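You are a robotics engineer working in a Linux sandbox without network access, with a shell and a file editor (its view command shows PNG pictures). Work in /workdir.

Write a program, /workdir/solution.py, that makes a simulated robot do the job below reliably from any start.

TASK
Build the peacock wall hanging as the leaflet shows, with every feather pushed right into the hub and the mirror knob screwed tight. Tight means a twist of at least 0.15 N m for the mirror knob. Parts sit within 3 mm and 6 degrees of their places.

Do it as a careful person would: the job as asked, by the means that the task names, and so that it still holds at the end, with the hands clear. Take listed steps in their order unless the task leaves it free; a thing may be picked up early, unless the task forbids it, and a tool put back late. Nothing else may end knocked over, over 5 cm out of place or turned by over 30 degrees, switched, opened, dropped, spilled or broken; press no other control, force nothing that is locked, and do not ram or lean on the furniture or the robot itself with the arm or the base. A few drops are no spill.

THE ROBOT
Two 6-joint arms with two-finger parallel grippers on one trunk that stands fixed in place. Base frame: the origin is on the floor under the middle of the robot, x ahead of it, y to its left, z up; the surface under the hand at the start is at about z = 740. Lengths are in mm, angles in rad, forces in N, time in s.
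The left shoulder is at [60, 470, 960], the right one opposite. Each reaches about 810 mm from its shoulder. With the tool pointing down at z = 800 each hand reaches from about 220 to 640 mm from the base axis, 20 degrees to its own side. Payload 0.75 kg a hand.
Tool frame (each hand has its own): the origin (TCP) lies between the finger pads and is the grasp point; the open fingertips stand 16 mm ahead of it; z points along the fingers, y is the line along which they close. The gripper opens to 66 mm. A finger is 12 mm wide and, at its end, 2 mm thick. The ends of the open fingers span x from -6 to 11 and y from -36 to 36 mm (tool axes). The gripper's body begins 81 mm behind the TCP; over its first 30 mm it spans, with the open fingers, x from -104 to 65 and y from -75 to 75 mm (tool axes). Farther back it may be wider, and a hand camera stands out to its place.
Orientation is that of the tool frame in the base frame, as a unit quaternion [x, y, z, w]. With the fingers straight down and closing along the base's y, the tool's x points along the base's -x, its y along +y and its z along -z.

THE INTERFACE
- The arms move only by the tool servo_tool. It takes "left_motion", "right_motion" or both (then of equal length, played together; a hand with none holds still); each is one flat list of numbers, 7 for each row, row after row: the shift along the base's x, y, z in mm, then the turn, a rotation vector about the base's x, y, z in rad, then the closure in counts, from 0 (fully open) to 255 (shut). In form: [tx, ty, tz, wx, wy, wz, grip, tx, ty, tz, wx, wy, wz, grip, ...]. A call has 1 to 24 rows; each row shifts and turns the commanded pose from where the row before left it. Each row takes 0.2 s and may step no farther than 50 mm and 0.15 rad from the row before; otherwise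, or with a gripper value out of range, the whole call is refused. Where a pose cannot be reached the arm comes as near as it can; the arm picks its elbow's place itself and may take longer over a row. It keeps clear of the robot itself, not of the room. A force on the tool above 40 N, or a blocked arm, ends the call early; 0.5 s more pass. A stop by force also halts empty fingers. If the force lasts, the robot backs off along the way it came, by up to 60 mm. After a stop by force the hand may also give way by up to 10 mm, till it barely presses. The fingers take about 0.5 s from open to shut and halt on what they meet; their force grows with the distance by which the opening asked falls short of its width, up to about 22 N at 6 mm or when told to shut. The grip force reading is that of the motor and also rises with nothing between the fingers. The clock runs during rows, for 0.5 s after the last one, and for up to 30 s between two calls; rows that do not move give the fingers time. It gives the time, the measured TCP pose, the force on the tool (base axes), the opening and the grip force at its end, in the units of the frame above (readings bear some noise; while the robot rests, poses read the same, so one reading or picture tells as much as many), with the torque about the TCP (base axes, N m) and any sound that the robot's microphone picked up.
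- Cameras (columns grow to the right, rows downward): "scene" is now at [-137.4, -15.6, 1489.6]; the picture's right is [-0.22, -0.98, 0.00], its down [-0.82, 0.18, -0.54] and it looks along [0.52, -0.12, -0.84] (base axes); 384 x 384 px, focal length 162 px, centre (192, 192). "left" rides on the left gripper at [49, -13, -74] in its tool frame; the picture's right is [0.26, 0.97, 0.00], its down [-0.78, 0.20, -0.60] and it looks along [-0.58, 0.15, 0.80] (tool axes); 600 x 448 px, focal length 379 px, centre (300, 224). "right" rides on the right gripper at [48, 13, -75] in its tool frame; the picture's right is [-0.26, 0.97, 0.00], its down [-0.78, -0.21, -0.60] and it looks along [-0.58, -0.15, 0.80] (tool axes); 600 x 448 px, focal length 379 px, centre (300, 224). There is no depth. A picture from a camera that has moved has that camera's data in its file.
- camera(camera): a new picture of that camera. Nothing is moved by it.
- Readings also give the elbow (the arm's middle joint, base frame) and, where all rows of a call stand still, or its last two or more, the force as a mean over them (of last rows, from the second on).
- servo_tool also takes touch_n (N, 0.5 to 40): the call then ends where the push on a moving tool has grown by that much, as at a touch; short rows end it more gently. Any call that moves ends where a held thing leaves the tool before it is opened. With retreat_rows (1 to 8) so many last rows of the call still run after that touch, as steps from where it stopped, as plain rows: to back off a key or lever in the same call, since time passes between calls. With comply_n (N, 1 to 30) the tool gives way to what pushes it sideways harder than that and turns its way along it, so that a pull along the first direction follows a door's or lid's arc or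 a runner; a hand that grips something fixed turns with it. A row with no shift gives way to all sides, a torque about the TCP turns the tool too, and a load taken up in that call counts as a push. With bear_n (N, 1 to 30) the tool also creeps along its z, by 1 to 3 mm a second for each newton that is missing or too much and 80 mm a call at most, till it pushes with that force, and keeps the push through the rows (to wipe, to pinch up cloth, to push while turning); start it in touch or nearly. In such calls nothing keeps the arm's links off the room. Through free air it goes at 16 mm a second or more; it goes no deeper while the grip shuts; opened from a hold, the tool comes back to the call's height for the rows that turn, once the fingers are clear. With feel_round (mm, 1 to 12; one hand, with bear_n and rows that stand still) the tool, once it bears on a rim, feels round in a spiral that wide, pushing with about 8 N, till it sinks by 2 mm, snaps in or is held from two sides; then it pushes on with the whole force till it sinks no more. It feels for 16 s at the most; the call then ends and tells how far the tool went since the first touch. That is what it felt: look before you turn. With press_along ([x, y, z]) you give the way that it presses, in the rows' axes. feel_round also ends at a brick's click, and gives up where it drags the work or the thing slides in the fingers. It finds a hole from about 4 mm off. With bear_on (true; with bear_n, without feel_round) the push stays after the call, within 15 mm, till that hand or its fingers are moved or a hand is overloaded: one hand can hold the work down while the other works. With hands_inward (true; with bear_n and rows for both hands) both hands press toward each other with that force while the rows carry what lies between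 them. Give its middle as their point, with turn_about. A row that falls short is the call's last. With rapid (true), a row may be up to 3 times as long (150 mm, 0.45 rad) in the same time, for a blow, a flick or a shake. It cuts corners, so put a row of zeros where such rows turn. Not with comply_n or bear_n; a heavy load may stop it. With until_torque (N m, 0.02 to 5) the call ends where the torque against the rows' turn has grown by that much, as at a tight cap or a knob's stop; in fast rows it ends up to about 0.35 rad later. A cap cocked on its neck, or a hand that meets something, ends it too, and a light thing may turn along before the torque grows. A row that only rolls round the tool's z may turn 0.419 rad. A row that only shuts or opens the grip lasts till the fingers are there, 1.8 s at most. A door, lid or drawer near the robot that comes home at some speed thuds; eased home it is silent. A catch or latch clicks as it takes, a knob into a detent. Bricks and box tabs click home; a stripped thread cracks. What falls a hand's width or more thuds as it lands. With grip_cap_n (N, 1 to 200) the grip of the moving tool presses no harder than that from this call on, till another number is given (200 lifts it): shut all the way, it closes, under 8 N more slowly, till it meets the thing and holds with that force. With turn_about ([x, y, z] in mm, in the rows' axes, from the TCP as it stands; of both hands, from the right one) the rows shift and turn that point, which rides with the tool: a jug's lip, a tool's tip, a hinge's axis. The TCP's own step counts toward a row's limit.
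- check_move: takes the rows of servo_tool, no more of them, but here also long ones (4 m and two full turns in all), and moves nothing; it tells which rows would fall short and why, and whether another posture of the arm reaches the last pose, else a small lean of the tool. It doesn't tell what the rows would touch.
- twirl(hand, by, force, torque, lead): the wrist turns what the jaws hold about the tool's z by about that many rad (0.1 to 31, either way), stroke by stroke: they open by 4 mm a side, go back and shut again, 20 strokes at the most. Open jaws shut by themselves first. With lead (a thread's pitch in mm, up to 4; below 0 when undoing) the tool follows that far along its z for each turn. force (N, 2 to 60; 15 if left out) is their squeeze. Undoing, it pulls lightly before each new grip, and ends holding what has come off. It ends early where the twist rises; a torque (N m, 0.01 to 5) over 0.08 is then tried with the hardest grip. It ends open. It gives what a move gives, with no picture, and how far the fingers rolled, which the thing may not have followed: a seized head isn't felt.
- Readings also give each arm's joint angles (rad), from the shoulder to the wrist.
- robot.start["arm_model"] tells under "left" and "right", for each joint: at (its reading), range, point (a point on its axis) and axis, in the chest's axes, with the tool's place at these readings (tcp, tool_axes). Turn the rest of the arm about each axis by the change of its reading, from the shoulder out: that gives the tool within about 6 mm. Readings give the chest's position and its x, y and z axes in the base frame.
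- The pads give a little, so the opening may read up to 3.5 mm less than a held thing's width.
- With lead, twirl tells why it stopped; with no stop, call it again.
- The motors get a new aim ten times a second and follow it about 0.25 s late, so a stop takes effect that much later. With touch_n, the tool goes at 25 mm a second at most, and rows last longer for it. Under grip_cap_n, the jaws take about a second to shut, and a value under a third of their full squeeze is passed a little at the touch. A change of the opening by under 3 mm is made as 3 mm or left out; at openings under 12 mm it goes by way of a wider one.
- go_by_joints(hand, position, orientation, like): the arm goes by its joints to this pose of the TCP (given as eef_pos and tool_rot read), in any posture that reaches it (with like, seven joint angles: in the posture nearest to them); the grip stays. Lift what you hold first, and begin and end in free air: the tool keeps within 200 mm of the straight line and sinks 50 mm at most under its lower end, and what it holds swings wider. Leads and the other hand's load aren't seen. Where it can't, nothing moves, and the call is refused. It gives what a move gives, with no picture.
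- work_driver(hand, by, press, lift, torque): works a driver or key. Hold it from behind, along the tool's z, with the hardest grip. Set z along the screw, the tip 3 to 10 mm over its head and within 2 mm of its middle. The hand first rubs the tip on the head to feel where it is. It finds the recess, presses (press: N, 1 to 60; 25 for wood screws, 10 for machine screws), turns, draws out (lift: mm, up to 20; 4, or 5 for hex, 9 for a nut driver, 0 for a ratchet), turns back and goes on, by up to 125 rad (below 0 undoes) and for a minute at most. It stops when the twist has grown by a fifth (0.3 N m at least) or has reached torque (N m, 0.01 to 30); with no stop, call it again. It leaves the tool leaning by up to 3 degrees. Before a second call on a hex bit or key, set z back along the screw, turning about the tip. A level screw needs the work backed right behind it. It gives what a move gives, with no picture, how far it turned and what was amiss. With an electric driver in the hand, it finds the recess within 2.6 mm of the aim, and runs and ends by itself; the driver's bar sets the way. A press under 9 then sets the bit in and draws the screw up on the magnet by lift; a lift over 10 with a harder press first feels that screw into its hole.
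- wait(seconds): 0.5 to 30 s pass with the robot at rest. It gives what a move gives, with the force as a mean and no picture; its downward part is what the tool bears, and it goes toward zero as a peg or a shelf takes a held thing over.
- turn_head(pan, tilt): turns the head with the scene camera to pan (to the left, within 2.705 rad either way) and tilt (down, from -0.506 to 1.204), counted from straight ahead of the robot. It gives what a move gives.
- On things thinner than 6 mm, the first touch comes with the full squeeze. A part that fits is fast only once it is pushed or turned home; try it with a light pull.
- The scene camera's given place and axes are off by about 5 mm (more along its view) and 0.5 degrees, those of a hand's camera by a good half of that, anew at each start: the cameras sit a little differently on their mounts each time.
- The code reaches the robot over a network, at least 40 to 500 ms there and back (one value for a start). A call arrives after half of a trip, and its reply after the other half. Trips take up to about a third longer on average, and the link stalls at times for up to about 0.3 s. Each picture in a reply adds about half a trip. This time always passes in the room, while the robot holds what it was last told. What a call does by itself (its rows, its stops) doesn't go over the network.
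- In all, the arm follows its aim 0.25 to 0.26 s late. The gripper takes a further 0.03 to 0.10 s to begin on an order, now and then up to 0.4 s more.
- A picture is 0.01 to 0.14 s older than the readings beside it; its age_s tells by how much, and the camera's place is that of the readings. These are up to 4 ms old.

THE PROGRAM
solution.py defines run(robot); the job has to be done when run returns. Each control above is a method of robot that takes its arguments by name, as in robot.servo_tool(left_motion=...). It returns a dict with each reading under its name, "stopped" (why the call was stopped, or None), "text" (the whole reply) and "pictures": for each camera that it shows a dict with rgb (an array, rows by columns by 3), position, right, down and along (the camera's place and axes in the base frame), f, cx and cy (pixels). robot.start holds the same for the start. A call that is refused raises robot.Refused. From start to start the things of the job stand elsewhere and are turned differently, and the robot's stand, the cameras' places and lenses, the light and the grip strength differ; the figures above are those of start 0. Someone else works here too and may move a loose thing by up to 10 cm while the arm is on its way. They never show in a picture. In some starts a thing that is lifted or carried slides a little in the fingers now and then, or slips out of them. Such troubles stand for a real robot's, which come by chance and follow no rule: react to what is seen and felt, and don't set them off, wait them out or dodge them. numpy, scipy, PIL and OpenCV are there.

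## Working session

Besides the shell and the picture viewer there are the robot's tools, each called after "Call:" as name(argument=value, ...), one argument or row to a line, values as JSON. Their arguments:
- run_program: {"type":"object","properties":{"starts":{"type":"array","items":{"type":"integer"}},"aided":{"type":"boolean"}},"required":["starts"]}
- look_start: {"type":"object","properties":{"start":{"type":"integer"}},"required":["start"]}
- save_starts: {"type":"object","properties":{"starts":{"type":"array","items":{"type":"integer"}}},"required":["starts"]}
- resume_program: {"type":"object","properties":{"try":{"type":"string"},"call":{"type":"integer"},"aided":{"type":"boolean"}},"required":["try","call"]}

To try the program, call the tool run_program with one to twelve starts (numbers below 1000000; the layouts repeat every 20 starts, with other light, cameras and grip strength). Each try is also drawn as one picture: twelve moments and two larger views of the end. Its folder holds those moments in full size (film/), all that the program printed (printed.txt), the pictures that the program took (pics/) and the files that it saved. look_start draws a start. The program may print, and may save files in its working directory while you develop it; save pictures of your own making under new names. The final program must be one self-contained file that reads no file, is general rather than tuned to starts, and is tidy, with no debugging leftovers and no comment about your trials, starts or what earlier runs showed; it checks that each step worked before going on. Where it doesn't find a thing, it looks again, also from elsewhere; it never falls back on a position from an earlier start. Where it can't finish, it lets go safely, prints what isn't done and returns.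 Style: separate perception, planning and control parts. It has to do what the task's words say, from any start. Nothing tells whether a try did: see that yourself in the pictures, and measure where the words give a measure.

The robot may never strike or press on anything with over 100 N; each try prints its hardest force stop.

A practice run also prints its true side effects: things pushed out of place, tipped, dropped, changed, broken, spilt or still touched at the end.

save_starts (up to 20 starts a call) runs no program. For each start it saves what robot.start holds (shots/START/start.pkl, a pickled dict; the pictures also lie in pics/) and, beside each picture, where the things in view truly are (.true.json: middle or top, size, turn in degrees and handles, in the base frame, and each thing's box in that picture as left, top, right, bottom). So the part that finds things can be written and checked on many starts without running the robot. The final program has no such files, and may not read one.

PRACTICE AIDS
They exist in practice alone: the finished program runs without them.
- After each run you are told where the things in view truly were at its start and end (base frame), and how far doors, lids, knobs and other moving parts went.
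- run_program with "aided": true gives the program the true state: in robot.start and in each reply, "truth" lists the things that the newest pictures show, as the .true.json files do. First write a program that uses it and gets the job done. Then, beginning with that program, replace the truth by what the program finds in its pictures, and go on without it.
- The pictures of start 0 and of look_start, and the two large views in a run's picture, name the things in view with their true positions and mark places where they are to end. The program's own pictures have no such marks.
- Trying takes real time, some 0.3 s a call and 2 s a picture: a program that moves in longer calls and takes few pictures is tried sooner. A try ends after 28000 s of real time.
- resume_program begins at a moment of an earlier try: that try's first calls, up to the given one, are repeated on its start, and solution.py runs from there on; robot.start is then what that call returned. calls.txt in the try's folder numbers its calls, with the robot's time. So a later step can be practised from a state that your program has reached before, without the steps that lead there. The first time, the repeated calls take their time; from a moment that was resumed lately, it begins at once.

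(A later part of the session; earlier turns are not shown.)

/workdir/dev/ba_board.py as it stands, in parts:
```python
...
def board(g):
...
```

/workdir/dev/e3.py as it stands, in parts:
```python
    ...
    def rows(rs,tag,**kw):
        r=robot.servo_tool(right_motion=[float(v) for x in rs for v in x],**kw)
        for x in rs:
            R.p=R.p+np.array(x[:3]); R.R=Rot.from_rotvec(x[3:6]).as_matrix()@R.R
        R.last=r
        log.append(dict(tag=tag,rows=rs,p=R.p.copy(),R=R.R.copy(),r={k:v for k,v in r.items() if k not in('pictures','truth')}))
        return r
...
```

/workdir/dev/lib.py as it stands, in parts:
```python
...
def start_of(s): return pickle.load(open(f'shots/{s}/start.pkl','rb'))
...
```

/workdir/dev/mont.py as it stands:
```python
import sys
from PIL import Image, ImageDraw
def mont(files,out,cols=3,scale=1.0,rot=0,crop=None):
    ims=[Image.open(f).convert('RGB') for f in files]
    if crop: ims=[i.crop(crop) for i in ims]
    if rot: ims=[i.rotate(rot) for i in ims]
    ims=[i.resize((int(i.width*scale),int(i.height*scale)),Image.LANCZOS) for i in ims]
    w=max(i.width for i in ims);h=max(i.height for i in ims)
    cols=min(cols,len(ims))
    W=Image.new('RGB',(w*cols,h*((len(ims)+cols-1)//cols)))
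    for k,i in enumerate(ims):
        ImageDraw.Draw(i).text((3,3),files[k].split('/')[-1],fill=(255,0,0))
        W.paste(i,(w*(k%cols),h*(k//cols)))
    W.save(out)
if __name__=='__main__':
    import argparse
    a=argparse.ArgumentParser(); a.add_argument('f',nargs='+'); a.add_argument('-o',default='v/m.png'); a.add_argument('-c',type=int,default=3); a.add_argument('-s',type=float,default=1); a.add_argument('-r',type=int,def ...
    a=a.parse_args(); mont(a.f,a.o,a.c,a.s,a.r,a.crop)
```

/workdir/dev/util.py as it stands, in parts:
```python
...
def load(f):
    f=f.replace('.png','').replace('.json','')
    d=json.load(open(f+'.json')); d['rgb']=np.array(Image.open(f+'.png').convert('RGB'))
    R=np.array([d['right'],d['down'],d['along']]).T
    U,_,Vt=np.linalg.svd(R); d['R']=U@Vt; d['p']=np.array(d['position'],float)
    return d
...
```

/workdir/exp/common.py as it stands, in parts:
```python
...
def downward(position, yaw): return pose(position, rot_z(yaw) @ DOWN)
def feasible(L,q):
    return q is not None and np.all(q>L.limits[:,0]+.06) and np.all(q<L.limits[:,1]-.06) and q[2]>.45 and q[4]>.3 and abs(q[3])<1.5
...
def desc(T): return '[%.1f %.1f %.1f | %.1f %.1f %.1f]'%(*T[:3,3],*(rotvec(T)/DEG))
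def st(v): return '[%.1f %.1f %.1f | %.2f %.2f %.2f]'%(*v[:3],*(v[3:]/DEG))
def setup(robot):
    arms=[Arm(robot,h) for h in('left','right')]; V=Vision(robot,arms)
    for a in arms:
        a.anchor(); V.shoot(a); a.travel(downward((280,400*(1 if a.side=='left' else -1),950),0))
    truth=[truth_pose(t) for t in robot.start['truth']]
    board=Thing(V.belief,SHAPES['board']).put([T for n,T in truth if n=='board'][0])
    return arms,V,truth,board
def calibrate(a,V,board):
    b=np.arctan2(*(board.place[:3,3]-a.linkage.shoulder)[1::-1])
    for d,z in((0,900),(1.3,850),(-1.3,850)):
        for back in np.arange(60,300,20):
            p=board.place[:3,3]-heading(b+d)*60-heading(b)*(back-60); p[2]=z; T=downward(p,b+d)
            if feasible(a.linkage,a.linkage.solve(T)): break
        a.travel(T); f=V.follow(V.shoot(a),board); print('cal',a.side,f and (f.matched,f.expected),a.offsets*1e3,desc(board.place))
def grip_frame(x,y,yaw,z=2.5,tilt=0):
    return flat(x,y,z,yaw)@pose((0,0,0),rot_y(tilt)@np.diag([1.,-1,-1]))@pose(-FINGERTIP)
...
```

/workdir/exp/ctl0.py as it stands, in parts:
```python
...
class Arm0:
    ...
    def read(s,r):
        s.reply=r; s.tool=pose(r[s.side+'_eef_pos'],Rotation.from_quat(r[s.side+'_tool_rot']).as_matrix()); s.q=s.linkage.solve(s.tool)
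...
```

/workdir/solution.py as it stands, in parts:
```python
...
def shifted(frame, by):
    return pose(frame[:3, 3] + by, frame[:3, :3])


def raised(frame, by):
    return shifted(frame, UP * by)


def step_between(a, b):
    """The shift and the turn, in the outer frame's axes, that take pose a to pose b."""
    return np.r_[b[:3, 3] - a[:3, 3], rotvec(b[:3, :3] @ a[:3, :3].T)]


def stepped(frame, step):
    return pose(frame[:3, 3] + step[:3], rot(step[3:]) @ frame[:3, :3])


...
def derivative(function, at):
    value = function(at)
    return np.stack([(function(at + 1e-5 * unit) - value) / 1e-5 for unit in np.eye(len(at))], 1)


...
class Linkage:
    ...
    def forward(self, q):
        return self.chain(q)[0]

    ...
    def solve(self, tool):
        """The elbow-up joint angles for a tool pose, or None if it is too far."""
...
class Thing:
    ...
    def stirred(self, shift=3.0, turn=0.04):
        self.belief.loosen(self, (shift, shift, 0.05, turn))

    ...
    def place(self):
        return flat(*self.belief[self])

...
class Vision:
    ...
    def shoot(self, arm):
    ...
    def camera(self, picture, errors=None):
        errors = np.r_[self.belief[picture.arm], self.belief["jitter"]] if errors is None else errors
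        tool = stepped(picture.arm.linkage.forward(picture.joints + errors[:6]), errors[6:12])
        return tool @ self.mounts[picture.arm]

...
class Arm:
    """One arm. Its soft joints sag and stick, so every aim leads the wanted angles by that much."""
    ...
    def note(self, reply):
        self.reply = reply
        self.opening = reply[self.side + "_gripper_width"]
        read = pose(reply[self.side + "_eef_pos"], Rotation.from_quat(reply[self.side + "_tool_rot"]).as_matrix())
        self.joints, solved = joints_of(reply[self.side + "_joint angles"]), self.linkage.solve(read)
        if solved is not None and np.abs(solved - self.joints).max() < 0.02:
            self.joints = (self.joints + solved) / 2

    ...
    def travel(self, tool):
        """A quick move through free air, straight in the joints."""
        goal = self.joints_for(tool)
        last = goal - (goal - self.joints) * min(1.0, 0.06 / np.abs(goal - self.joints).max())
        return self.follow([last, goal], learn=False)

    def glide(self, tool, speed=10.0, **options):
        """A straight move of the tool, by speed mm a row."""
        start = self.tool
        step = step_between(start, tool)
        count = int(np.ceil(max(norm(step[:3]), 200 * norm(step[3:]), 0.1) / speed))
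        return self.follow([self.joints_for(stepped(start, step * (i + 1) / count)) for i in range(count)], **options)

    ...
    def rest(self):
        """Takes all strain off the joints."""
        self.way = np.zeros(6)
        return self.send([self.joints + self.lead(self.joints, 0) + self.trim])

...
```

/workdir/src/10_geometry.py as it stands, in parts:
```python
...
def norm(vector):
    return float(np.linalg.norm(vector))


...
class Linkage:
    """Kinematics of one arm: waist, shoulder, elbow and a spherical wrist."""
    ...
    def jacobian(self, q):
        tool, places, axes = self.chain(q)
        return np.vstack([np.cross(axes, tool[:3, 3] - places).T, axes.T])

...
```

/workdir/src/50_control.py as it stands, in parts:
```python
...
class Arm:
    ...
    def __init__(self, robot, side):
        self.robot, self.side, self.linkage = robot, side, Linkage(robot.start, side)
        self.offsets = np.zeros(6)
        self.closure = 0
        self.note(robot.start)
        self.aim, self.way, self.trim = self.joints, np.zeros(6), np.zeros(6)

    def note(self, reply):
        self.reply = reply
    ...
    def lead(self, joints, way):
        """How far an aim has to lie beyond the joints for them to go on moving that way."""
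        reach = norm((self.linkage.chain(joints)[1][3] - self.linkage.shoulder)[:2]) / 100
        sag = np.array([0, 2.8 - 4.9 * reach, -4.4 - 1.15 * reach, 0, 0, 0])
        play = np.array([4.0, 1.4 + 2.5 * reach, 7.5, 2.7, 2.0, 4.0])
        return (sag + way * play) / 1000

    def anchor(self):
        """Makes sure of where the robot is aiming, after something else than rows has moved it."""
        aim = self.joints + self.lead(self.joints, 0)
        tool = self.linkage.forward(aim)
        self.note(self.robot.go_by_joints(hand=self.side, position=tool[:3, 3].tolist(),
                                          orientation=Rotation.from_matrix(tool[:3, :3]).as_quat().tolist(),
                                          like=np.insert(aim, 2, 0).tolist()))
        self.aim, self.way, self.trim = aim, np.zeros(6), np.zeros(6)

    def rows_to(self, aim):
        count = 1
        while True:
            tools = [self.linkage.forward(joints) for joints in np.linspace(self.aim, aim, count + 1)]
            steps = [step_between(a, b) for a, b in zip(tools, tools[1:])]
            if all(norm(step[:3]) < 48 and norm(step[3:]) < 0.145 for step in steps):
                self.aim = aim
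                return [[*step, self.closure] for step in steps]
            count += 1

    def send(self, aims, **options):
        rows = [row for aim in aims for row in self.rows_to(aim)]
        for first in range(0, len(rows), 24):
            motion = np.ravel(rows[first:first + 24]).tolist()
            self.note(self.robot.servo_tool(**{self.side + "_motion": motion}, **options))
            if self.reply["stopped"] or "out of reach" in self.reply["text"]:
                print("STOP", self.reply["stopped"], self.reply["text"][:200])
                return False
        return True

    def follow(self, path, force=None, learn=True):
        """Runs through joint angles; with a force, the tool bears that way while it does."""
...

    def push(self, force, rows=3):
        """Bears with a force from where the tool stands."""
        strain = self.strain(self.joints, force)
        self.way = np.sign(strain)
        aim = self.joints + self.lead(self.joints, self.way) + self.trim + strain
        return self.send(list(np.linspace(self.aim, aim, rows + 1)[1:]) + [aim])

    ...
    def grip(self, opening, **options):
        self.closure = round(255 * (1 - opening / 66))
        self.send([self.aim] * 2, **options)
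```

```bash
cd /workdir && ls runs/012_start0/pics/*.png | tail -4; python3 dev/mont.py $(ls runs/012_start0/pics/*.png | tail -4) -c 2 -s .9; cat > dev/an_d.py <<'E'
exec(open('dev/lib.py').read())
for s in (0,2):
    log=pickle.load(open(f'runs/012_start{s}/log.pkl','rb')); L=Linkage(start_of(s),'right')
    for i,(tag,g,aim,way,q,trim) in enumerate(log[:30 if s==0 else 0]):
        print(tag.ljust(6),'err',np.round((q-g)*1e3,1),'aim-q',np.round((aim-q)*1e3,1),way.astype(int),'%.1f'%norm((L.jacobian(g)@(q-g))[:3]))
    e=np.array([norm((L.jacobian(g)@(q-g))[:3]) for tag,g,aim,way,q,trim in log]).reshape(10,5); print(e[0::2].mean(0),e[1::2].mean(0))
E
python3 dev/an_d.py
```

```text
runs/012_start0/pics/081_right.png
runs/012_start0/pics/094_right.png
runs/012_start0/pics/097_right.png
runs/012_start0/pics/098_scene.png
first  err [ 1.1 -3.5  2.9 -6.5  1.7 -2.3] aim-q [  4.2  -5.2 -20.9   0.1   1.1   4.9] [ 1  1 -1 -1  1  1] 1.4
new    err [  1.    6.9 -11.1  -1.1   4.7  -2.4] aim-q [ -4.6 -12.8  -9.3   5.3  -7.3   5. ] [-1  1 -1  1 -1  1] 1.7
new    err [ 0.6 -0.9  1.2  0.2 -2.7 -1.7] aim-q [ -4.9 -39.9   2.3   4.   -3.6   4.4] [-1 -1  1  1 -1  1] 0.5
new    err [-2.8 -0.8  0.9  5.4  1.8 -2.3] aim-q [ -2.  -10.  -13.3  -1.2  -2.    4.9] [-1  1 -1  1  1  1] 0.7
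new    err [-0.9 -0.7  0.7 -2.6 -5.  -2.3] aim-q [  6.3  -9.4 -13.9  -2.9  -0.6   4.9] [ 1  1 -1 -1 -1  1] 1.3
first  err [ 1.6 -1.7  4.3  1.9 -4.7 -0.1] aim-q [ -5.4 -32.5 -10.2   3.7   1.8  -3. ] [-1 -1  1  1 -1 -1] 1.3
old    err [ -1.7   9.7 -15.4   0.2   9.5  -0.6] aim-q [ -3.7 -13.1  -9.8  -2.   -3.7  -2.4] [-1  1 -1 -1  1 -1] 2.0
old    err [ -1.7   2.3 -12.2  -1.5   5.4  -2.2] aim-q [  6.  -44.5  12.   -0.5 -13.1   7.9] [ 1 -1  1 -1 -1  1] 3.5
old    err [  1.5  -5.9   9.2   2.4 -11.7   1.4] aim-q [  4.6 -38.6   0.6   2.4  -1.4   6.5] [ 1 -1  1  1 -1  1] 1.3
old    err [ 0.1  0.8  0.6  0.6 -0.5  2.3] aim-q [ -3.5 -10.3 -15.   -3.6   1.4  -3.8] [-1  1 -1 -1  1 -1] 0.6
first  err [-2.  -2.3 -2.9 -2.8  0.6 -1.1] aim-q [  6.4 -37.  -12.1  -0.8   0.8   5.3] [ 1 -1 -1 -1  1  1] 2.8
new    err [-0.2  1.4 -0.8  3.6  5.7 -0.5] aim-q [ 6.3 -9.8  3.   0.5 -4.3  4.7] [1 1 1 1 1 1] 1.3
new    err [ 1.5 -0.6  8.9 -5.1 -6.2  2.6] aim-q [  4.6 -38.1  -6.    0.9  -1.    1.6] [ 1 -1  1 -1 -1  1] 2.7
new    err [-0.4 -0.1  4.2  4.1 -3.2  3.3] aim-q [ -2.8  -9.  -23.5   1.1   5.    0.9] [-1  1 -1  1  1  1] 1.4
new    err [-0.7 -0.5 -0.4 -2.2 -0.9 -0.2] aim-q [ -2.4  -8.5 -22.2  -1.3   5.3  -6.2] [-1  1 -1 -1  1 -1] 0.9
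first  err [ 3.  -1.8 10.  -1.6 -5.8  1.8] aim-q [  3.4 -35.   -7.1   6.2   2.6   3.6] [ 1 -1  1  1 -1  1] 2.8
old    err [ 1.2  0.3 -2.5  3.7  2.2  0.7] aim-q [ -5.8  -6.3 -19.6   2.6   4.4  -5.1] [-1  1 -1  1  1 -1] 1.5
old    err [-0.1  1.6 -1.9 -0.8  0.6  0.8] aim-q [-5.6 -7.9 -2.6 -2.  -0.2 -6. ] [-1  1  1 -1 -1 -1] 0.5
old    err [-0.3 -1.4  5.8  1.1 -5.2  0.3] aim-q [ -5.3 -35.5  -8.4   2.3   5.   -6.3] [-1 -1  1  1 -1 -1] 1.0
old    err [-0.7  0.2 -4.1 -1.1  7.  -1.4] aim-q [ -4.6  -6.7 -19.3  -2.    2.   -4.9] [-1  1 -1 -1  1 -1] 1.2
first  err [ 2.1  4.2 -7.9 -1.6  3.2  5.8] aim-q [ -6.8 -11.  -11.5   4.9  -5.3 -10.7] [-1  1 -1  1 -1 -1] 1.5
new    err [-0.3 -0.1  1.6 -1.6 -2.   3.2] aim-q [ -6.  -39.2   0.3   4.9  -2.7 -12.7] [-1 -1  1  1 -1 -1] 0.6
new    err [ -3.2  -0.1  -5.    2.4   6.3 -11.1] aim-q [ -3.1 -39.2  -9.4   1.   -5.4  -1. ] [-1 -1 -1  1  1 -1] 1.9
new    err [-1.3 -3.3  0.2 -3.1 -5.3  1.3] aim-q [  5.6 -36.    4.4  -0.8  -2.8   3.5] [ 1 -1  1 -1 -1  1] 2.5
new    err [-0.3  5.3  6.7  3.6  8.2  1.5] aim-q [  5.6 -12.8  -2.1   0.4  -8.1   3.3] [1 1 1 1 1 1] 6.3
first  err [-2.7 -1.3  2.2  2.8 -1.2 -4.3] aim-q [ -4.1 -38.1   1.5  -3.3  -4.1  -6.3] [-1 -1  1 -1 -1 -1] 0.9
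old    err [-1.7  2.3 -4.3 -4.8  5.1 -0.2] aim-q [  5.7 -11.7  -9.2   1.6  -5.2   1.9] [ 1  1 -1 -1  1  1] 1.8
old    err [ 2.2  0.   3.  -0.4 -7.  -0.9] aim-q [  3.4 -40.4   2.8   7.4  -2.2   2.8] [ 1 -1  1  1 -1  1] 1.4
old    err [ 1.9 -0.5 -6.3  2.5  7.8 -0.9] aim-q [ -6.4 -40.   -5.9   4.9  -5.9   3.7] [-1 -1 -1  1  1  1] 2.5
old    err [ -2.2  -1.3  18.5   0.8 -14.1  -0.9] aim-q [ -4.3 -10.   -9.3  -1.4   4.2   4.5] [-1  1  1 -1 -1  1] 5.4
[1.71 1.09 1.48 1.64 3.24] [1.5  1.45 1.37 1.59 2.2 ]
[1.71 1.77 1.38 1.47 0.88] [1.54 1.03 1.45 1.07 1.26]
```

View /workdir/v/m.png

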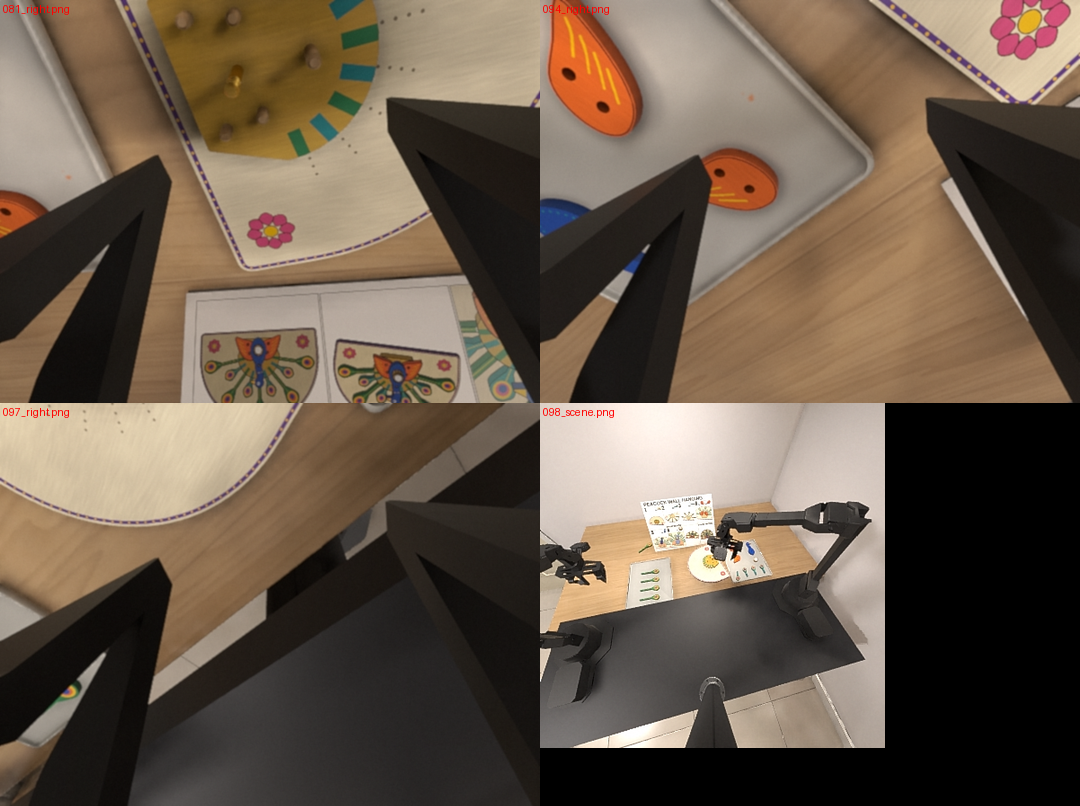

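```bash
cd /workdir && cat > exp/e.py <<'E'
def run(robot):
    (L,R),V,truth,board=setup(robot); a=R
    rng=np.random.default_rng(1); log=[]
    T0=downward((330,-20,850),.8); a.travel(T0); a.glide(T0)
    def rec(tag): log.append((tag,a.aim.copy(),a.way.copy(),a.joints.copy(),np.r_[a.reply['right_ft_force'],a.reply['right_wrist_torque']],a.reply['time']))
    def raw(step,n,hold=0):
        T=a.linkage.forward(a.aim)
        for i in range(n): T=stepped(T,np.array(step,float))
        a.aim=a.linkage.solve(T); a.note(robot.servo_tool(right_motion=[*step,0]*n+[0]*7*hold))
    rec('start')
    for i in range(5): raw([0]*6,2); rec('zero')
    a.note(robot.wait(seconds=3)); rec('wait')
    a.rest(); rec('rest')
    for i in range(5): raw([0]*6,2); rec('zero')
    for i in range(16): raw([-.3,-.5,0,0,0,0],1,2); rec('in.5')
    a.note(robot.wait(seconds=3)); rec('wait')
    for i in range(12): raw([0,0,-1,0,0,0],2,2); rec('down2')
    for i in range(8): raw([0,0,-.25,0,0,0],12,2); rec('slow3')
    for i in range(8): raw([0,0,1,0,0,0],6,2); rec('up6')
    pickle.dump(log,open('log.pkl','wb')); print(a.reply['text'])
E
cat src/*.py exp/common.py exp/e.py > solution.py; cat > dev/an_e.py <<'E'
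exec(open('dev/lib.py').read())
log=pickle.load(open(sys.argv[1]+'/log.pkl','rb')); L=Linkage(start_of(0),'right'); last=log[0][3]
f=lambda v:' '.join('%5.1f'%x for x in v)
for tag,aim,way,q,F,t in log:
    J=L.jacobian(q); tau=J.T@np.r_[F[:3],F[3:]*1000]
    print(tag.ljust(6),'dq',f((q-last)*1e3),'|a-q',f((aim-q)*1e3),'|tau/K',f(-tau/Arm.STIFFNESS*1e3),'|',f((J@(q-last))[:3])); last=q
E
```

```text
(no output)
```

Call:
run_program(
  starts=[0],
  aided=true,
)

```text
start 0: the program ran to its end; ended at 113 s after 65 calls; force stops 0; side effects: none; picture: runs/013_start0/film.png
truly, at the start (base frame, mm): peacock board middle [408.0, -76.0, 766.0], turned 9.0 degrees; long feather middle [252.0, 247.0, 750.0], turned -91.0 degrees; short feather middle [286.0, -267.0, 750.0], turned 167.0 degrees; long feather middle [310.0, 247.0, 750.0], turned -91.0 degrees; short feather middle [300.0, -322.0, 750.0], turned 0.0 degrees; long feather middle [368.0, 246.0, 750.0], turned -91.0 degrees; short feather middle [300.0, -378.0, 750.0], turned 0.0 degrees; long feather middle [426.0, 245.0, 750.0], turned -91.0 degrees; short feather middle [300.0, -434.0, 750.0], turned 0.0 degrees; long feather middle [645.0, 282.0, 745.0], turned -51.0 degrees; peacock wing middle [411.0, -301.0, 750.0], turned -90.0 degrees; peacock wing middle [499.0, -303.0, 750.0], turned -90.0 degrees; peacock body middle [477.0, -417.0, 750.0], turned -90.0 degrees; mirror knob middle [374.0, -416.0, 752.0], turned -90.0 degrees; long feather tray middle [368.0, 246.0, 746.0], turned -91.0 degrees; peacock piece tray middle [400.0, -350.0, 746.0], turned -90.0 degrees
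truly, at the end (base frame, mm): peacock board middle [408.0, -76.0, 766.0], turned 9.0 degrees; long feather middle [252.0, 247.0, 750.0], turned -91.0 degrees; long feather middle [310.0, 247.0, 750.0], turned -91.0 degrees; long feather middle [368.0, 246.0, 750.0], turned -91.0 degrees; short feather middle [300.0, -378.0, 750.0], turned 0.0 degrees; long feather middle [426.0, 245.0, 750.0], turned -91.0 degrees; short feather middle [300.0, -434.0, 750.0], turned 0.0 degrees; long feather middle [645.0, 282.0, 745.0], turned -51.0 degrees; peacock wing middle [411.0, -301.0, 750.0], turned -90.0 degrees; peacock wing middle [499.0, -303.0, 750.0], turned -90.0 degrees; peacock body middle [477.0, -417.0, 750.0], turned -90.0 degrees; long feather tray middle [368.0, 246.0, 746.0], turned -91.0 degrees; peacock piece tray middle [400.0, -350.0, 746.0], turned -90.0 degrees; peacock leaflet middle [691.0, 2.0, 873.0], turned -90.0 degrees
time: 113.1
left_eef_pos: [279.4, 402.5, 949.3]
left_tool_rot: [-0.001, 1.0, 0.0, 0.001]
left_ft_force: [-0.2, 0.0, 0.0]
left_mean force: [-0.07, -0.03, 0.06]
left_wrist_torque: [-0.02, 0.01, 0.0]
left_gripper_width: 66.0
left_gripper_force: 0.0
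left_joint angles: [0.298, -0.356, 0.0, 2.313, 0.0, 1.183, 0.3]
left_elbow: [13.1, 484.0, 1262.1]
right_eef_pos: [323.9, -31.1, 845.2]
right_tool_rot: [-0.389, 0.921, -0.005, -0.009]
right_ft_force: [1.3, 1.5, -3.1]
right_mean force: [1.08, 1.98, -3.7]
right_wrist_torque: [0.08, -0.04, -0.05]
right_gripper_width: 66.0
right_gripper_force: 0.1
right_joint angles: [1.028, 0.689, 0.0, 1.253, 0.003, 1.22, 0.227]
right_elbow: [182.0, -267.1, 1154.1]
right joints allow a turn about the tool's z of: [2.793, -3.142]
chest position: [-0.1, -0.0, 959.7]
chest axes: [[1.0, 0.0, 0.0], [0.0, 1.0, 0.0], [0.0, 0.0, 1.0]]
head pan, tilt: [-0.22, 1.004]
```

```bash
cd /workdir && python3 dev/an_e.py runs/013_start0
```

```text
start  dq   0.0   0.0   0.0   0.0   0.0   0.0 |a-q  -6.6  -8.0  -4.1   1.3  -5.1  -5.5 |tau/K  -3.9  -3.2 -10.3  -3.6 -28.1  -4.1 |   0.0   0.0   0.0
zero   dq  -0.0   0.9   0.4  -0.0  -0.3  -0.0 |a-q  -6.6  -8.9  -4.5   1.3  -4.8  -5.4 |tau/K   2.1   3.0  -6.0  -0.2 -22.6  -6.5 |  -0.1  -0.1  -0.6
zero   dq  -0.1   0.0   0.2  -0.0  -0.2  -1.1 |a-q  -6.5  -8.9  -4.7   1.3  -4.7  -4.3 |tau/K  -1.0  -0.7  -9.0  -3.0 -26.6  -4.1 |   0.0  -0.1  -0.0
zero   dq  -0.2   0.7  -1.0   0.6   1.2   0.5 |a-q  -6.2  -9.6  -3.6   0.7  -5.8  -4.8 |tau/K   0.7   1.6  -6.9  -1.4 -23.9  -5.3 |  -0.0   0.0  -0.0
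zero   dq  -1.1   0.0   0.2  -0.0  -0.2  -0.1 |a-q  -5.1  -9.6  -3.8   0.7  -5.7  -4.6 |tau/K  -6.0  -2.8  -8.8  -6.3 -24.4  -1.8 |   0.5  -0.3  -0.0
zero   dq  -0.0  -0.3   0.9   0.0  -0.6  -0.0 |a-q  -5.1  -9.3  -4.7   0.7  -5.1  -4.6 |tau/K   4.2   2.9  -5.9   2.4 -22.5  -4.1 |  -0.1  -0.1  -0.1
wait   dq  -0.3   1.1   0.4  -0.0  -0.5  -0.3 |a-q  -4.8 -10.3  -5.1   0.7  -4.6  -4.4 |tau/K  -5.9   1.2  -5.6  -7.3 -19.4  -3.5 |   0.0  -0.2  -0.7
rest   dq   0.1  -0.0   0.2   0.0   0.8   0.1 |a-q  -2.7 -22.5 -11.9  -1.4  -3.9  -1.5 |tau/K  -5.2 -11.9  -7.6  -3.8  -7.9  -1.8 |  -0.2  -0.2  -0.0
zero   dq   0.0   0.0  -0.4   0.0   0.4   0.0 |a-q  -2.8 -22.5 -11.5  -1.4  -4.3  -1.6 |tau/K  -3.9  -6.8  -3.9  -2.9  -3.0  -3.0 |   0.0   0.1   0.1
zero   dq  -0.0   0.2  -0.5  -0.0   0.3  -0.0 |a-q  -2.7 -22.7 -10.9  -1.4  -4.6  -1.6 |tau/K  -4.4  -5.7  -2.0  -3.8   1.1  -3.6 |   0.1   0.1   0.0
zero   dq  -0.1  -0.0  -1.3  -0.0   0.3  -0.1 |a-q  -2.7 -22.7  -9.7  -1.4  -4.9  -1.5 |tau/K   1.4  -8.7  -5.1   0.7  -4.4  -4.1 |   0.2   0.3   0.4
zero   dq  -0.0  -0.8  -0.5  -0.0  -0.7  -0.0 |a-q  -2.6 -21.9  -9.1  -1.4  -4.3  -1.4 |tau/K  -0.5  -6.3  -3.9   2.1  -3.5  -1.8 |   0.2   0.3   0.6
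zero   dq  -0.1   0.0  -0.2  -0.0   0.2  -0.1 |a-q  -2.5 -21.9  -8.9  -1.4  -4.5  -1.4 |tau/K   3.2  -1.8   0.3   4.4   2.9  -1.2 |   0.1  -0.0   0.1
in.5   dq  -0.0   0.2  -0.4   0.2  -2.2  -0.1 |a-q  -2.5 -24.3  -4.5  -1.6  -4.1  -1.3 |tau/K   1.0  -2.7   6.0   2.0  21.8  -0.0 |   0.3   0.5   0.0
in.5   dq   0.2  -0.5   3.6  -0.6  -3.4   0.4 |a-q  -2.7 -26.0  -4.2  -1.0  -2.4  -1.6 |tau/K   2.9   6.5  17.1   3.6  46.5  -3.0 |  -0.2  -0.3  -0.8
in.5   dq   0.1  -0.3   5.3  -0.2  -2.1   0.2 |a-q  -2.8 -27.8  -5.5  -0.8  -2.1  -1.8 |tau/K   1.5   3.4  16.9   2.5  49.8  -0.6 |  -0.6  -1.0  -1.4
in.5   dq  -0.0  -0.2   0.3  -0.0  -0.1  -0.0 |a-q  -2.7 -29.8  -1.9  -0.8  -3.7  -1.7 |tau/K  -3.7   4.0  19.2  -3.0  56.5  -1.8 |  -0.0  -0.1   0.0
in.5   dq  -0.2  -0.4   5.8   0.4  -1.6  -0.3 |a-q  -2.6 -31.6  -3.7  -1.2  -3.9  -1.4 |tau/K   1.7  -1.5  13.0   1.3  44.5  -3.6 |  -0.7  -1.2  -1.4
in.5   dq  -0.4  -0.8   4.6   0.6  -2.0  -0.6 |a-q  -2.2 -32.9  -4.4  -1.8  -3.6  -0.9 |tau/K   0.6   3.2  21.0   1.1  63.2  -2.4 |  -0.4  -0.8  -0.9
in.5   dq  -1.0  -1.2   6.6   0.6  -2.5  -0.7 |a-q  -1.2 -33.8  -7.1  -2.4  -2.9  -0.2 |tau/K  -5.3   0.2  18.2  -3.8  57.6  -0.6 |  -0.4  -1.4  -1.2
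in.5   dq  -0.0  -1.1   2.5   0.0  -2.9  -0.0 |a-q  -1.2 -34.9  -5.7  -2.4  -1.7  -0.2 |tau/K   0.7   0.3  21.6  -0.3  70.7  -6.5 |  -0.0  -0.1  -0.2
in.5   dq   0.2  -1.3   2.5   0.0  -0.7   0.2 |a-q  -1.4 -35.7  -4.3  -2.4  -2.7  -0.4 |tau/K  -2.8  -0.7  23.0  -3.1  75.4  -1.8 |  -0.3  -0.4  -0.0
in.5   dq  -0.1  -1.8   2.7  -0.0  -1.4  -0.1 |a-q  -1.3 -36.0  -3.2  -2.4  -3.1  -0.3 |tau/K  -0.7   1.9  22.2  -0.9  67.7  -1.2 |  -0.1  -0.3   0.2
in.5   dq  -0.0  -1.5   3.7   0.0  -2.7  -0.0 |a-q  -1.3 -36.6  -3.0  -2.4  -2.2  -0.2 |tau/K   0.9   3.1  23.2   1.2  68.8  -2.4 |  -0.2  -0.4  -0.2
in.5   dq  -0.0  -4.2   8.9   0.0  -3.7  -0.5 |a-q  -1.3 -34.5  -8.1  -2.4  -0.1   0.3 |tau/K  -3.4   2.2  22.1  -3.8  67.5  -1.8 |  -0.8  -1.3  -0.3
in.5   dq   0.0  -1.3   0.4   0.0  -0.1   0.0 |a-q  -1.3 -35.3  -4.7  -2.4  -1.8   0.3 |tau/K   1.8   2.6  22.5   2.7  68.0  -0.6 |   0.0   0.0   0.6
in.5   dq   0.2  -0.7   1.4  -0.1  -1.0   0.4 |a-q  -1.5 -36.7  -2.3  -2.3  -2.4  -0.2 |tau/K  -2.7  -0.2  19.7  -1.1  63.2  -0.6 |  -0.2  -0.1  -0.0
in.5   dq  -0.4  -3.5   6.4   0.6  -1.1  -0.6 |a-q  -1.2 -35.3  -5.0  -2.9  -3.0   0.4 |tau/K   1.6  -0.6  21.1   0.9  67.5  -2.4 |  -0.6  -1.2   0.0
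in.5   dq  -0.0  -0.8   0.2  -0.0  -0.9  -0.0 |a-q  -1.1 -36.6  -1.3  -2.9  -3.8   0.4 |tau/K  -1.5  -0.7  19.4  -1.0  63.0  -0.6 |   0.1   0.2   0.4
wait   dq   0.2  -1.9   1.8  -0.6  -0.7   0.4 |a-q  -1.3 -34.7  -3.1  -2.3  -3.1  -0.0 |tau/K  -4.4   2.1  19.0  -4.2  56.7  -1.8 |  -0.1  -0.2   0.5
down2  dq   0.2  -0.0   1.4  -0.6  -2.7   0.5 |a-q  -1.6 -32.2  -2.0  -1.7  -5.5  -0.5 |tau/K   2.3   0.9  16.3   0.8  49.5  -5.9 |   0.0   0.1  -0.4
down2  dq  -0.5   0.0   0.1   1.1  -4.1  -0.9 |a-q  -1.1 -29.7   0.4  -2.8  -6.4   0.4 |tau/K   0.2   6.3  17.6  -0.4  46.8  -3.0 |   0.5   0.6  -0.1
down2  dq   0.4  -0.3   1.5  -1.3  -3.3   0.9 |a-q  -1.5 -26.9   1.4  -1.5  -8.0  -0.4 |tau/K  -0.6   6.4  13.6  -0.6  33.0  -3.0 |   0.1   0.2  -0.3
down2  dq  -0.6  -0.8   4.4   1.1  -7.6  -1.0 |a-q  -0.9 -23.6  -0.6  -2.6  -5.4   0.6 |tau/K  -0.9   8.2  14.1  -0.9  31.6  -2.4 |   0.2   0.1  -0.8
down2  dq   0.4  -0.6   1.2  -0.6  -4.5   0.7 |a-q  -1.3 -20.4   0.5  -2.0  -5.9  -0.1 |tau/K   4.6   2.9   9.5   4.3  24.7  -1.2 |   0.2   0.5  -0.1
down2  dq  -0.2  -0.5   7.4   0.2  -8.4   1.0 |a-q  -1.1 -17.3  -4.6  -2.2  -2.4  -1.1 |tau/K   1.4   3.2   4.2  -0.6   7.7  -4.7 |  -0.3  -0.5  -1.8
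down2  dq  -0.1   0.1  -0.0   0.2  -3.0  -0.2 |a-q  -1.0 -14.8  -2.3  -2.4  -4.4  -0.9 |tau/K   0.9   7.3   7.8   1.9  13.4   0.0 |   0.3   0.5  -0.0
down2  dq  -1.1   0.8   2.7   0.2  -5.4  -0.2 |a-q   0.1 -12.8  -2.8  -2.7  -3.9  -0.7 |tau/K  -2.2  13.0   8.1  -2.5   5.5  -2.4 |   0.5  -0.2  -1.1
down2  dq   0.5   0.1   3.4  -1.3  -7.2   1.0 |a-q  -0.4 -10.2  -4.1  -1.4  -1.6  -1.7 |tau/K   0.7   9.3   6.2  -2.0   4.7  -5.9 |   0.2   0.3  -1.0
down2  dq  -0.1   0.4   6.4   0.0  -6.8  -0.1 |a-q  -0.2  -7.9  -8.5  -1.4   0.4  -1.5 |tau/K   2.3  11.0   6.0   2.2   0.9  -2.9 |  -0.3  -0.6  -2.0
down2  dq  -0.3   5.3   0.1   0.4  -1.6  -0.5 |a-q   0.1 -10.3  -6.5  -1.8  -2.8  -1.1 |tau/K  -5.4   8.8   2.1  -4.3  -8.3  -1.7 |  -0.1  -0.4  -2.7
down2  dq   0.1   2.4  -0.3   0.2  -5.0  -0.0 |a-q   0.0 -10.0  -4.2  -2.0  -2.6  -1.0 |tau/K  -1.1  12.8   3.6  -1.3  -8.9  -1.2 |   0.3   0.7  -1.2
slow3  dq  -0.3   1.0   2.4   0.3  -5.8  -0.8 |a-q   0.3  -6.7  -3.7  -2.3  -4.0  -0.3 |tau/K   1.6  11.9   6.5   0.9   2.0  -2.4 |   0.2   0.2  -1.2
slow3  dq   0.2   5.6   1.3  -0.2  -4.5   0.3 |a-q   0.1  -8.0  -2.2  -2.1  -6.5  -0.5 |tau/K  -0.6   7.7   1.6  -0.9  -6.9  -0.6 |  -0.2  -0.2  -3.3
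slow3  dq  -0.1   4.7  -0.1   0.0  -3.6  -0.2 |a-q   0.2  -8.3   0.6  -2.1 -10.0  -0.4 |tau/K  -6.5   8.4   3.4  -7.0  -3.0  -2.4 |   0.1   0.1  -2.4
slow3  dq  -0.1   0.5   6.5   0.0  -8.0  -1.1 |a-q   0.3  -4.4  -3.4  -2.1  -9.0   0.7 |tau/K  -1.0  13.0   7.1  -1.1   3.6  -1.2 |  -0.3  -0.5  -2.1
slow3  dq   0.2   6.7   1.5  -0.2  -4.9   0.3 |a-q   0.1  -6.6  -2.5  -1.8 -11.1   0.4 |tau/K   2.1   5.2  -3.1   0.3 -18.4  -4.1 |  -0.3  -0.4  -3.9
slow3  dq  -0.1   4.2  -0.6   0.0  -4.1  -0.1 |a-q   0.2  -6.2   0.5  -1.8 -14.0   0.5 |tau/K   3.0   4.3  -5.3   3.0 -24.5  -1.2 |   0.3   0.3  -2.0
slow3  dq  -0.4   1.2   1.5   1.2  -7.6  -1.0 |a-q   0.7  -2.7   1.2  -3.0 -13.2   1.4 |tau/K  -2.8   9.9   2.2  -3.8  -8.1  -2.4 |   0.5   0.7  -1.0
slow3  dq  -0.2   3.7   4.7   0.0  -6.9  -0.2 |a-q   0.8  -1.7  -1.4  -3.0 -13.1   1.6 |tau/K   1.5   9.4   2.8   0.6  -5.7  -1.8 |  -0.3  -0.7  -3.2
up6    dq   0.6  -0.2   0.9  -1.0  10.4   1.0 |a-q   0.2 -10.9  -6.6  -2.0  -9.8   0.6 |tau/K  -0.6  -1.3  -6.0  -2.0 -14.4  -2.9 |  -1.3  -1.9  -0.1
up6    dq  -0.2  -0.0  -0.8   0.6  13.7  -1.3 |a-q   0.4 -20.0 -10.6  -2.6  -9.6   1.9 |tau/K  -5.0  -8.4  -0.8  -4.5  10.3   0.0 |  -1.3  -2.1   0.3
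up6    dq  -0.4  -0.5  -4.3   0.8  12.3  -0.7 |a-q   0.8 -28.3 -11.4  -3.3  -7.8   2.6 |tau/K  -3.4 -13.8  -3.0  -2.7  11.5  -0.6 |  -0.5  -0.8   1.5
up6    dq   0.7  -6.8  -6.6  -1.8  16.5   1.5 |a-q   0.0 -30.1 -10.6  -1.6 -10.0   1.1 |tau/K   3.5 -14.6   1.8   3.9  27.8  -1.2 |  -0.2  -0.2   5.3
up6    dq   0.2  -8.2  -8.4  -0.0  15.2   0.2 |a-q  -0.1 -30.2  -8.3  -1.6 -10.7   1.0 |tau/K  -2.3 -16.2  -2.6  -1.6  17.4  -0.6 |   0.3   0.7   6.6
up6    dq  -0.4  -7.7  -2.9   0.6  13.4  -0.7 |a-q   0.3 -30.6 -12.0  -2.2  -9.4   1.6 |tau/K  -0.6 -14.2  -4.7  -1.6   7.3  -1.1 |  -0.3  -0.7   4.8
up6    dq   0.1  -5.0 -11.4  -0.0  16.3   0.1 |a-q   0.2 -33.4  -7.7  -2.2 -10.8   1.5 |tau/K   2.1 -18.2  -4.9   2.4  12.0  -1.2 |   0.4   0.8   5.7
up6    dq  -0.0 -10.5  -5.2  -0.0  14.7   0.0 |a-q   0.2 -30.4 -10.1  -2.2 -10.5   1.5 |tau/K   2.8 -12.7  -1.3   1.3  16.4  -2.9 |  -0.1  -0.1   6.9
```

```bash
cd /workdir && python3 - <<'E'
exec(open('dev/lib.py').read())
S=start_of(0)
for h in('left','right'):
    L=Linkage(S,h); print(h,L.limits.T,L.upper,L.forearm,L.hand,L.sense)
E
python3 - <<'E'
import re
s=open('/workdir/src/50_control.py').read()
s=s.replace('''        self.aim, self.way, self.trim = aim, np.zeros(6), np.zeros(6)

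    def rows_to(self, aim):
        count = 1
        while True:
            tools = [self.linkage.forward(joints) for joints in np.linspace(self.aim, aim, count + 1)]
            steps = [step_between(a, b) for a, b in zip(tools, tools[1:])]
            if all(norm(step[:3]) < 48 and norm(step[3:]) < 0.145 for step in steps):
                self.aim = aim
                return [[*step, self.closure] for step in steps]
            count += 1
''','''        self.aim, self.command, self.way, self.trim = aim, tool, np.zeros(6), np.zeros(6)
        self.adrift = False

    def rows_to(self, aim):
        """The rows from the present aim to a new one, in the steps that the robot resolves."""
        for count in range(1, 200):
            tools = [self.linkage.forward(joints) for joints in np.linspace(self.aim, aim, count + 1)]
            steps = [step_between(a, b) for a, b in zip(tools, tools[1:])]
            if all(norm(step[:3]) < 48 and norm(step[3:]) < 0.145 for step in steps):
                break
        self.aim, rows = aim, []
        for tool in tools[1:]:
            step = step_between(self.command, tool)
            step = np.r_[step[:3].round(1), step[3:].round(3)]
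            self.command = stepped(self.command, step)
            rows.append([*step, self.closure])
        return rows
''')
s=s.replace('''                print("STOP", self.reply["stopped"], self.reply["text"][:200])
''','''                print("STOP", self.reply["stopped"], self.reply["text"][-200:])
                self.aim, self.command, self.adrift = self.joints, self.linkage.forward(self.joints), True
''')
s=s.replace('''        self.aim, self.way, self.trim = self.joints, np.zeros(6), np.zeros(6)
''','''        self.aim, self.way, self.trim = self.joints, np.zeros(6), np.zeros(6)
        self.command, self.adrift = self.linkage.forward(self.aim), True
''')
s=s.replace('''    def push(self''','''    def nudge(self, held, goal, within=0.3):
        """Puts a held frame over a goal with the wrist alone, whose joints stick least."""
        for _ in range(5):
            miss = step_between(self.tool @ held, goal)[[0, 1, 5]]
            if norm(miss[:2]) < within and abs(miss[2]) < within / 40:
                return True
            slopes = derivative(lambda q: step_between(goal, self.linkage.forward(q) @ held),
                                self.joints + self.offsets)[[0, 1, 5], 3:]
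            turn = np.r_[0, 0, 0, np.linalg.solve(slopes, miss)]
            self.way = np.sign(turn) * (np.abs(turn) > 0.0008)
            aim = self.joints + turn + self.lead(self.joints, self.way)
            self.send(list(np.linspace(self.aim, aim, 4)[1:]))
        return False

    def push(self''')
open('/workdir/src/50_control.py','w').write(s)
E
cat > exp/f.py <<'E'
def run(robot):
    (L,R),V,truth,board=setup(robot); calibrate(R,V,board); a=R
    rng=np.random.default_rng(1); log=[]
    T0=downward((330,-20,850),.8); a.travel(T0); a.glide(T0)
    for w in(.0004,.0014,.004):
        q=a.joints; a.note(robot.servo_tool(right_motion=[0,0,0,0,0,.01,0]*2)); q=a.joints; a.note(robot.servo_tool(right_motion=[0,0,0,0,0,w,0]*20)); print(w*20e3,(a.joints-q)*1e3)
    a.anchor(); log0=a.send
    def logged(aims,**o):
        r=log0(aims,**o); log.append(('',a.aim.copy(),a.way.copy(),a.joints.copy(),np.zeros(6),0)); return r
    a.send=logged
    for trial in range(6):
        T=shifted(T0,rng.uniform(-10,10,3)); a.glide(T,3,learn=False); e=step_between(T,a.tool); n=len(log); ok=a.nudge(np.eye(4),T); e2=step_between(T,a.tool); n=len(log)-n
        T=raised(a.tool,-6); a.glide(T,2,learn=False); print(st(e),ok,n,st(e2),st(step_between(T,a.tool)))
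    pickle.dump(log,open('log.pkl','wb')); a.send=log0
    for G in (grip_frame(0,22,np.pi/2,z=18),grip_frame(0,22,-np.pi/2,z=18)):
        q=a.linkage.solve(board.place@G)
        if feasible(a.linkage,q) and abs(q[5])<1.7: break
    T=board.place@G; a.travel(raised(T,70)); V.follow(V.shoot(a),board); T=board.place@G; a.closure=150
    a.glide(raised(T,35),learn=False); a.nudge(np.eye(4),T,1); a.glide(T,6,learn=False); a.grip(0); print('w',a.opening,st(step_between(T,a.tool)))
    for d in((0,60,0),(-60,0,0)):
        T=shifted(a.tool,d); a.glide(T,8,learn=False); e=step_between(T,a.tool); J=a.linkage.jacobian(a.joints); print(st(e),a.opening,np.linalg.solve(J.T,a.STIFFNESS*(a.aim-a.joints-a.lead(a.joints,a.way))),a.reply['right_ft_force'])
    a.rest(); a.grip(40); a.glide(raised(a.tool,70)); a.grip(66); board.stirred(60,.3); f=V.follow(V.shoot(a),board); print(f and f.matched,desc(board.place))
    for y in(-100,0): a.travel(downward((300,y,900),np.pi)); robot.camera(camera='right')
E
cat src/*.py exp/common.py exp/f.py > solution.py
```

```text
left [[-3.05 -1.82  0.03 -3.05 -1.83 -3.05]
 [ 3.05  1.22  3.11  3.05  2.2   3.05]] [ 59.56   0.   299.96] 300.0091498604668 199.75132039613655 -1.0
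right [[-3.05 -1.82  0.03 -3.05 -1.83 -3.05]
 [ 3.05  1.22  3.11  3.05  2.2   3.05]] [ 59.58   0.   299.96] 299.9357597886588 199.73209556803832 1.0
```

Call:
run_program(
  starts=[0],
  aided=true,
)

```text
start 0: the program ran to its end; ended at 111 s after 69 calls; force stops 0; side effects: none; picture: runs/014_start0/film.png
truly, at the start (base frame, mm): peacock board middle [408.0, -76.0, 766.0], turned 9.0 degrees; long feather middle [252.0, 247.0, 750.0], turned -91.0 degrees; short feather middle [286.0, -267.0, 750.0], turned 167.0 degrees; long feather middle [310.0, 247.0, 750.0], turned -91.0 degrees; short feather middle [300.0, -322.0, 750.0], turned 0.0 degrees; long feather middle [368.0, 246.0, 750.0], turned -91.0 degrees; short feather middle [300.0, -378.0, 750.0], turned 0.0 degrees; long feather middle [426.0, 245.0, 750.0], turned -91.0 degrees; short feather middle [300.0, -434.0, 750.0], turned 0.0 degrees; long feather middle [645.0, 282.0, 745.0], turned -51.0 degrees; peacock wing middle [411.0, -301.0, 750.0], turned -90.0 degrees; peacock wing middle [499.0, -303.0, 750.0], turned -90.0 degrees; peacock body middle [477.0, -417.0, 750.0], turned -90.0 degrees; mirror knob middle [374.0, -416.0, 752.0], turned -90.0 degrees; long feather tray middle [368.0, 246.0, 746.0], turned -91.0 degrees; peacock piece tray middle [400.0, -350.0, 746.0], turned -90.0 degrees
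truly, at the end (base frame, mm): peacock board middle [368.0, -39.0, 766.0], turned -2.0 degrees; long feather middle [252.0, 247.0, 750.0], turned -91.0 degrees; long feather middle [310.0, 247.0, 750.0], turned -91.0 degrees; long feather middle [368.0, 246.0, 750.0], turned -91.0 degrees; short feather middle [300.0, -378.0, 750.0], turned 0.0 degrees; long feather middle [426.0, 245.0, 750.0], turned -91.0 degrees; short feather middle [300.0, -434.0, 750.0], turned 0.0 degrees; long feather middle [645.0, 282.0, 745.0], turned -51.0 degrees; peacock wing middle [411.0, -301.0, 750.0], turned -90.0 degrees; peacock wing middle [499.0, -303.0, 750.0], turned -90.0 degrees; long feather tray middle [368.0, 246.0, 746.0], turned -91.0 degrees; peacock leaflet middle [691.0, 2.0, 873.0], turned -90.0 degrees; peacock piece tray middle [400.0, -350.0, 746.0], turned -90.0 degrees
cal right (235, 327) [  1.84  -0.37  -1.19 -41.59 -20.64  -1.63] [422.7 -126.8 750.3 | 0.0 0.0 8.0]
cal right (231, 339) [  2.43   5.25  -5.2  -41.19 -20.47  -4.51] [423.4 -125.7 749.6 | 0.0 0.0 8.1]
cal right (290, 321) [  2.21   3.79  -6.34 -40.41 -18.06  -5.42] [423.0 -125.9 749.6 | 0.0 0.0 8.1]
8.0 [ 0.21  2.01 -2.18 -2.41  7.61 -7.22]
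28.0 [  0.38   2.68  -3.6   -3.7    6.21 -30.4 ]
80.0 [  1.23   1.61  -5.18   0.7   11.34 -82.88]
[0.1 0.2 0.9 | 0.07 -0.20 0.19] True 0 [0.1 0.2 0.9 | 0.07 -0.20 0.19] [-0.0 -0.5 -0.9 | -0.11 -0.01 0.02]
[0.3 -0.3 -0.1 | -0.00 -0.01 0.13] True 3 [-0.1 -0.1 0.3 | 0.06 0.11 0.00] [-0.4 -0.6 -0.6 | -0.09 0.11 -0.06]
[1.2 -1.1 0.3 | 0.08 -0.00 0.03] False 5 [-0.9 -1.1 -1.9 | 0.47 0.36 -0.04] [-2.0 -3.4 -3.6 | -0.61 0.40 -0.09]
[0.7 -1.0 0.3 | 0.05 0.18 -0.10] False 5 [0.4 -0.2 0.7 | 0.27 0.21 -0.07] [-0.5 0.6 0.5 | 0.29 0.07 -0.08]
[-0.2 0.2 -0.6 | -0.04 0.01 -0.22] True 0 [-0.2 0.2 -0.6 | -0.04 0.01 -0.22] [0.9 -1.0 -1.7 | -0.08 -0.10 -0.02]
[-0.6 -0.2 -0.4 | 0.05 0.04 -0.21] False 5 [0.7 0.7 -1.0 | 0.37 -0.41 -0.02] [-0.1 0.8 -1.1 | 0.22 0.07 -0.08]
w 5.5 [0.7 -0.6 -0.5 | -0.03 -0.09 0.20]
[5.0 -6.7 -3.1 | -0.55 -0.05 -0.51] 5.5 [   1.5     4.44    0.74 -766.17  491.64   19.32] [-6.6, -10.4, 1.2]
STOP stopped in row 9 (right hand): the held thing left the tool; the commanded pose is now the measured one ]
chest axes: [[1.0, 0.0, 0.0], [0.0, 1.0, 0.0], [0.0, 0.0, 1.0]]
head pan, tilt: [-0.22, 1.004]
stopped in row 9 (right hand): the held thing left the tool; the commanded pose is now the measured one
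[-0.8 1.1 0.1 | 0.17 -0.23 0.34] 0.0 [    6.46     7.74    -6.64 -1522.31  1475.45   116.14] [0.7, 2.0, -0.2]
167 [376.3 -88.7 749.4 | 0.0 0.0 -1.9]
```

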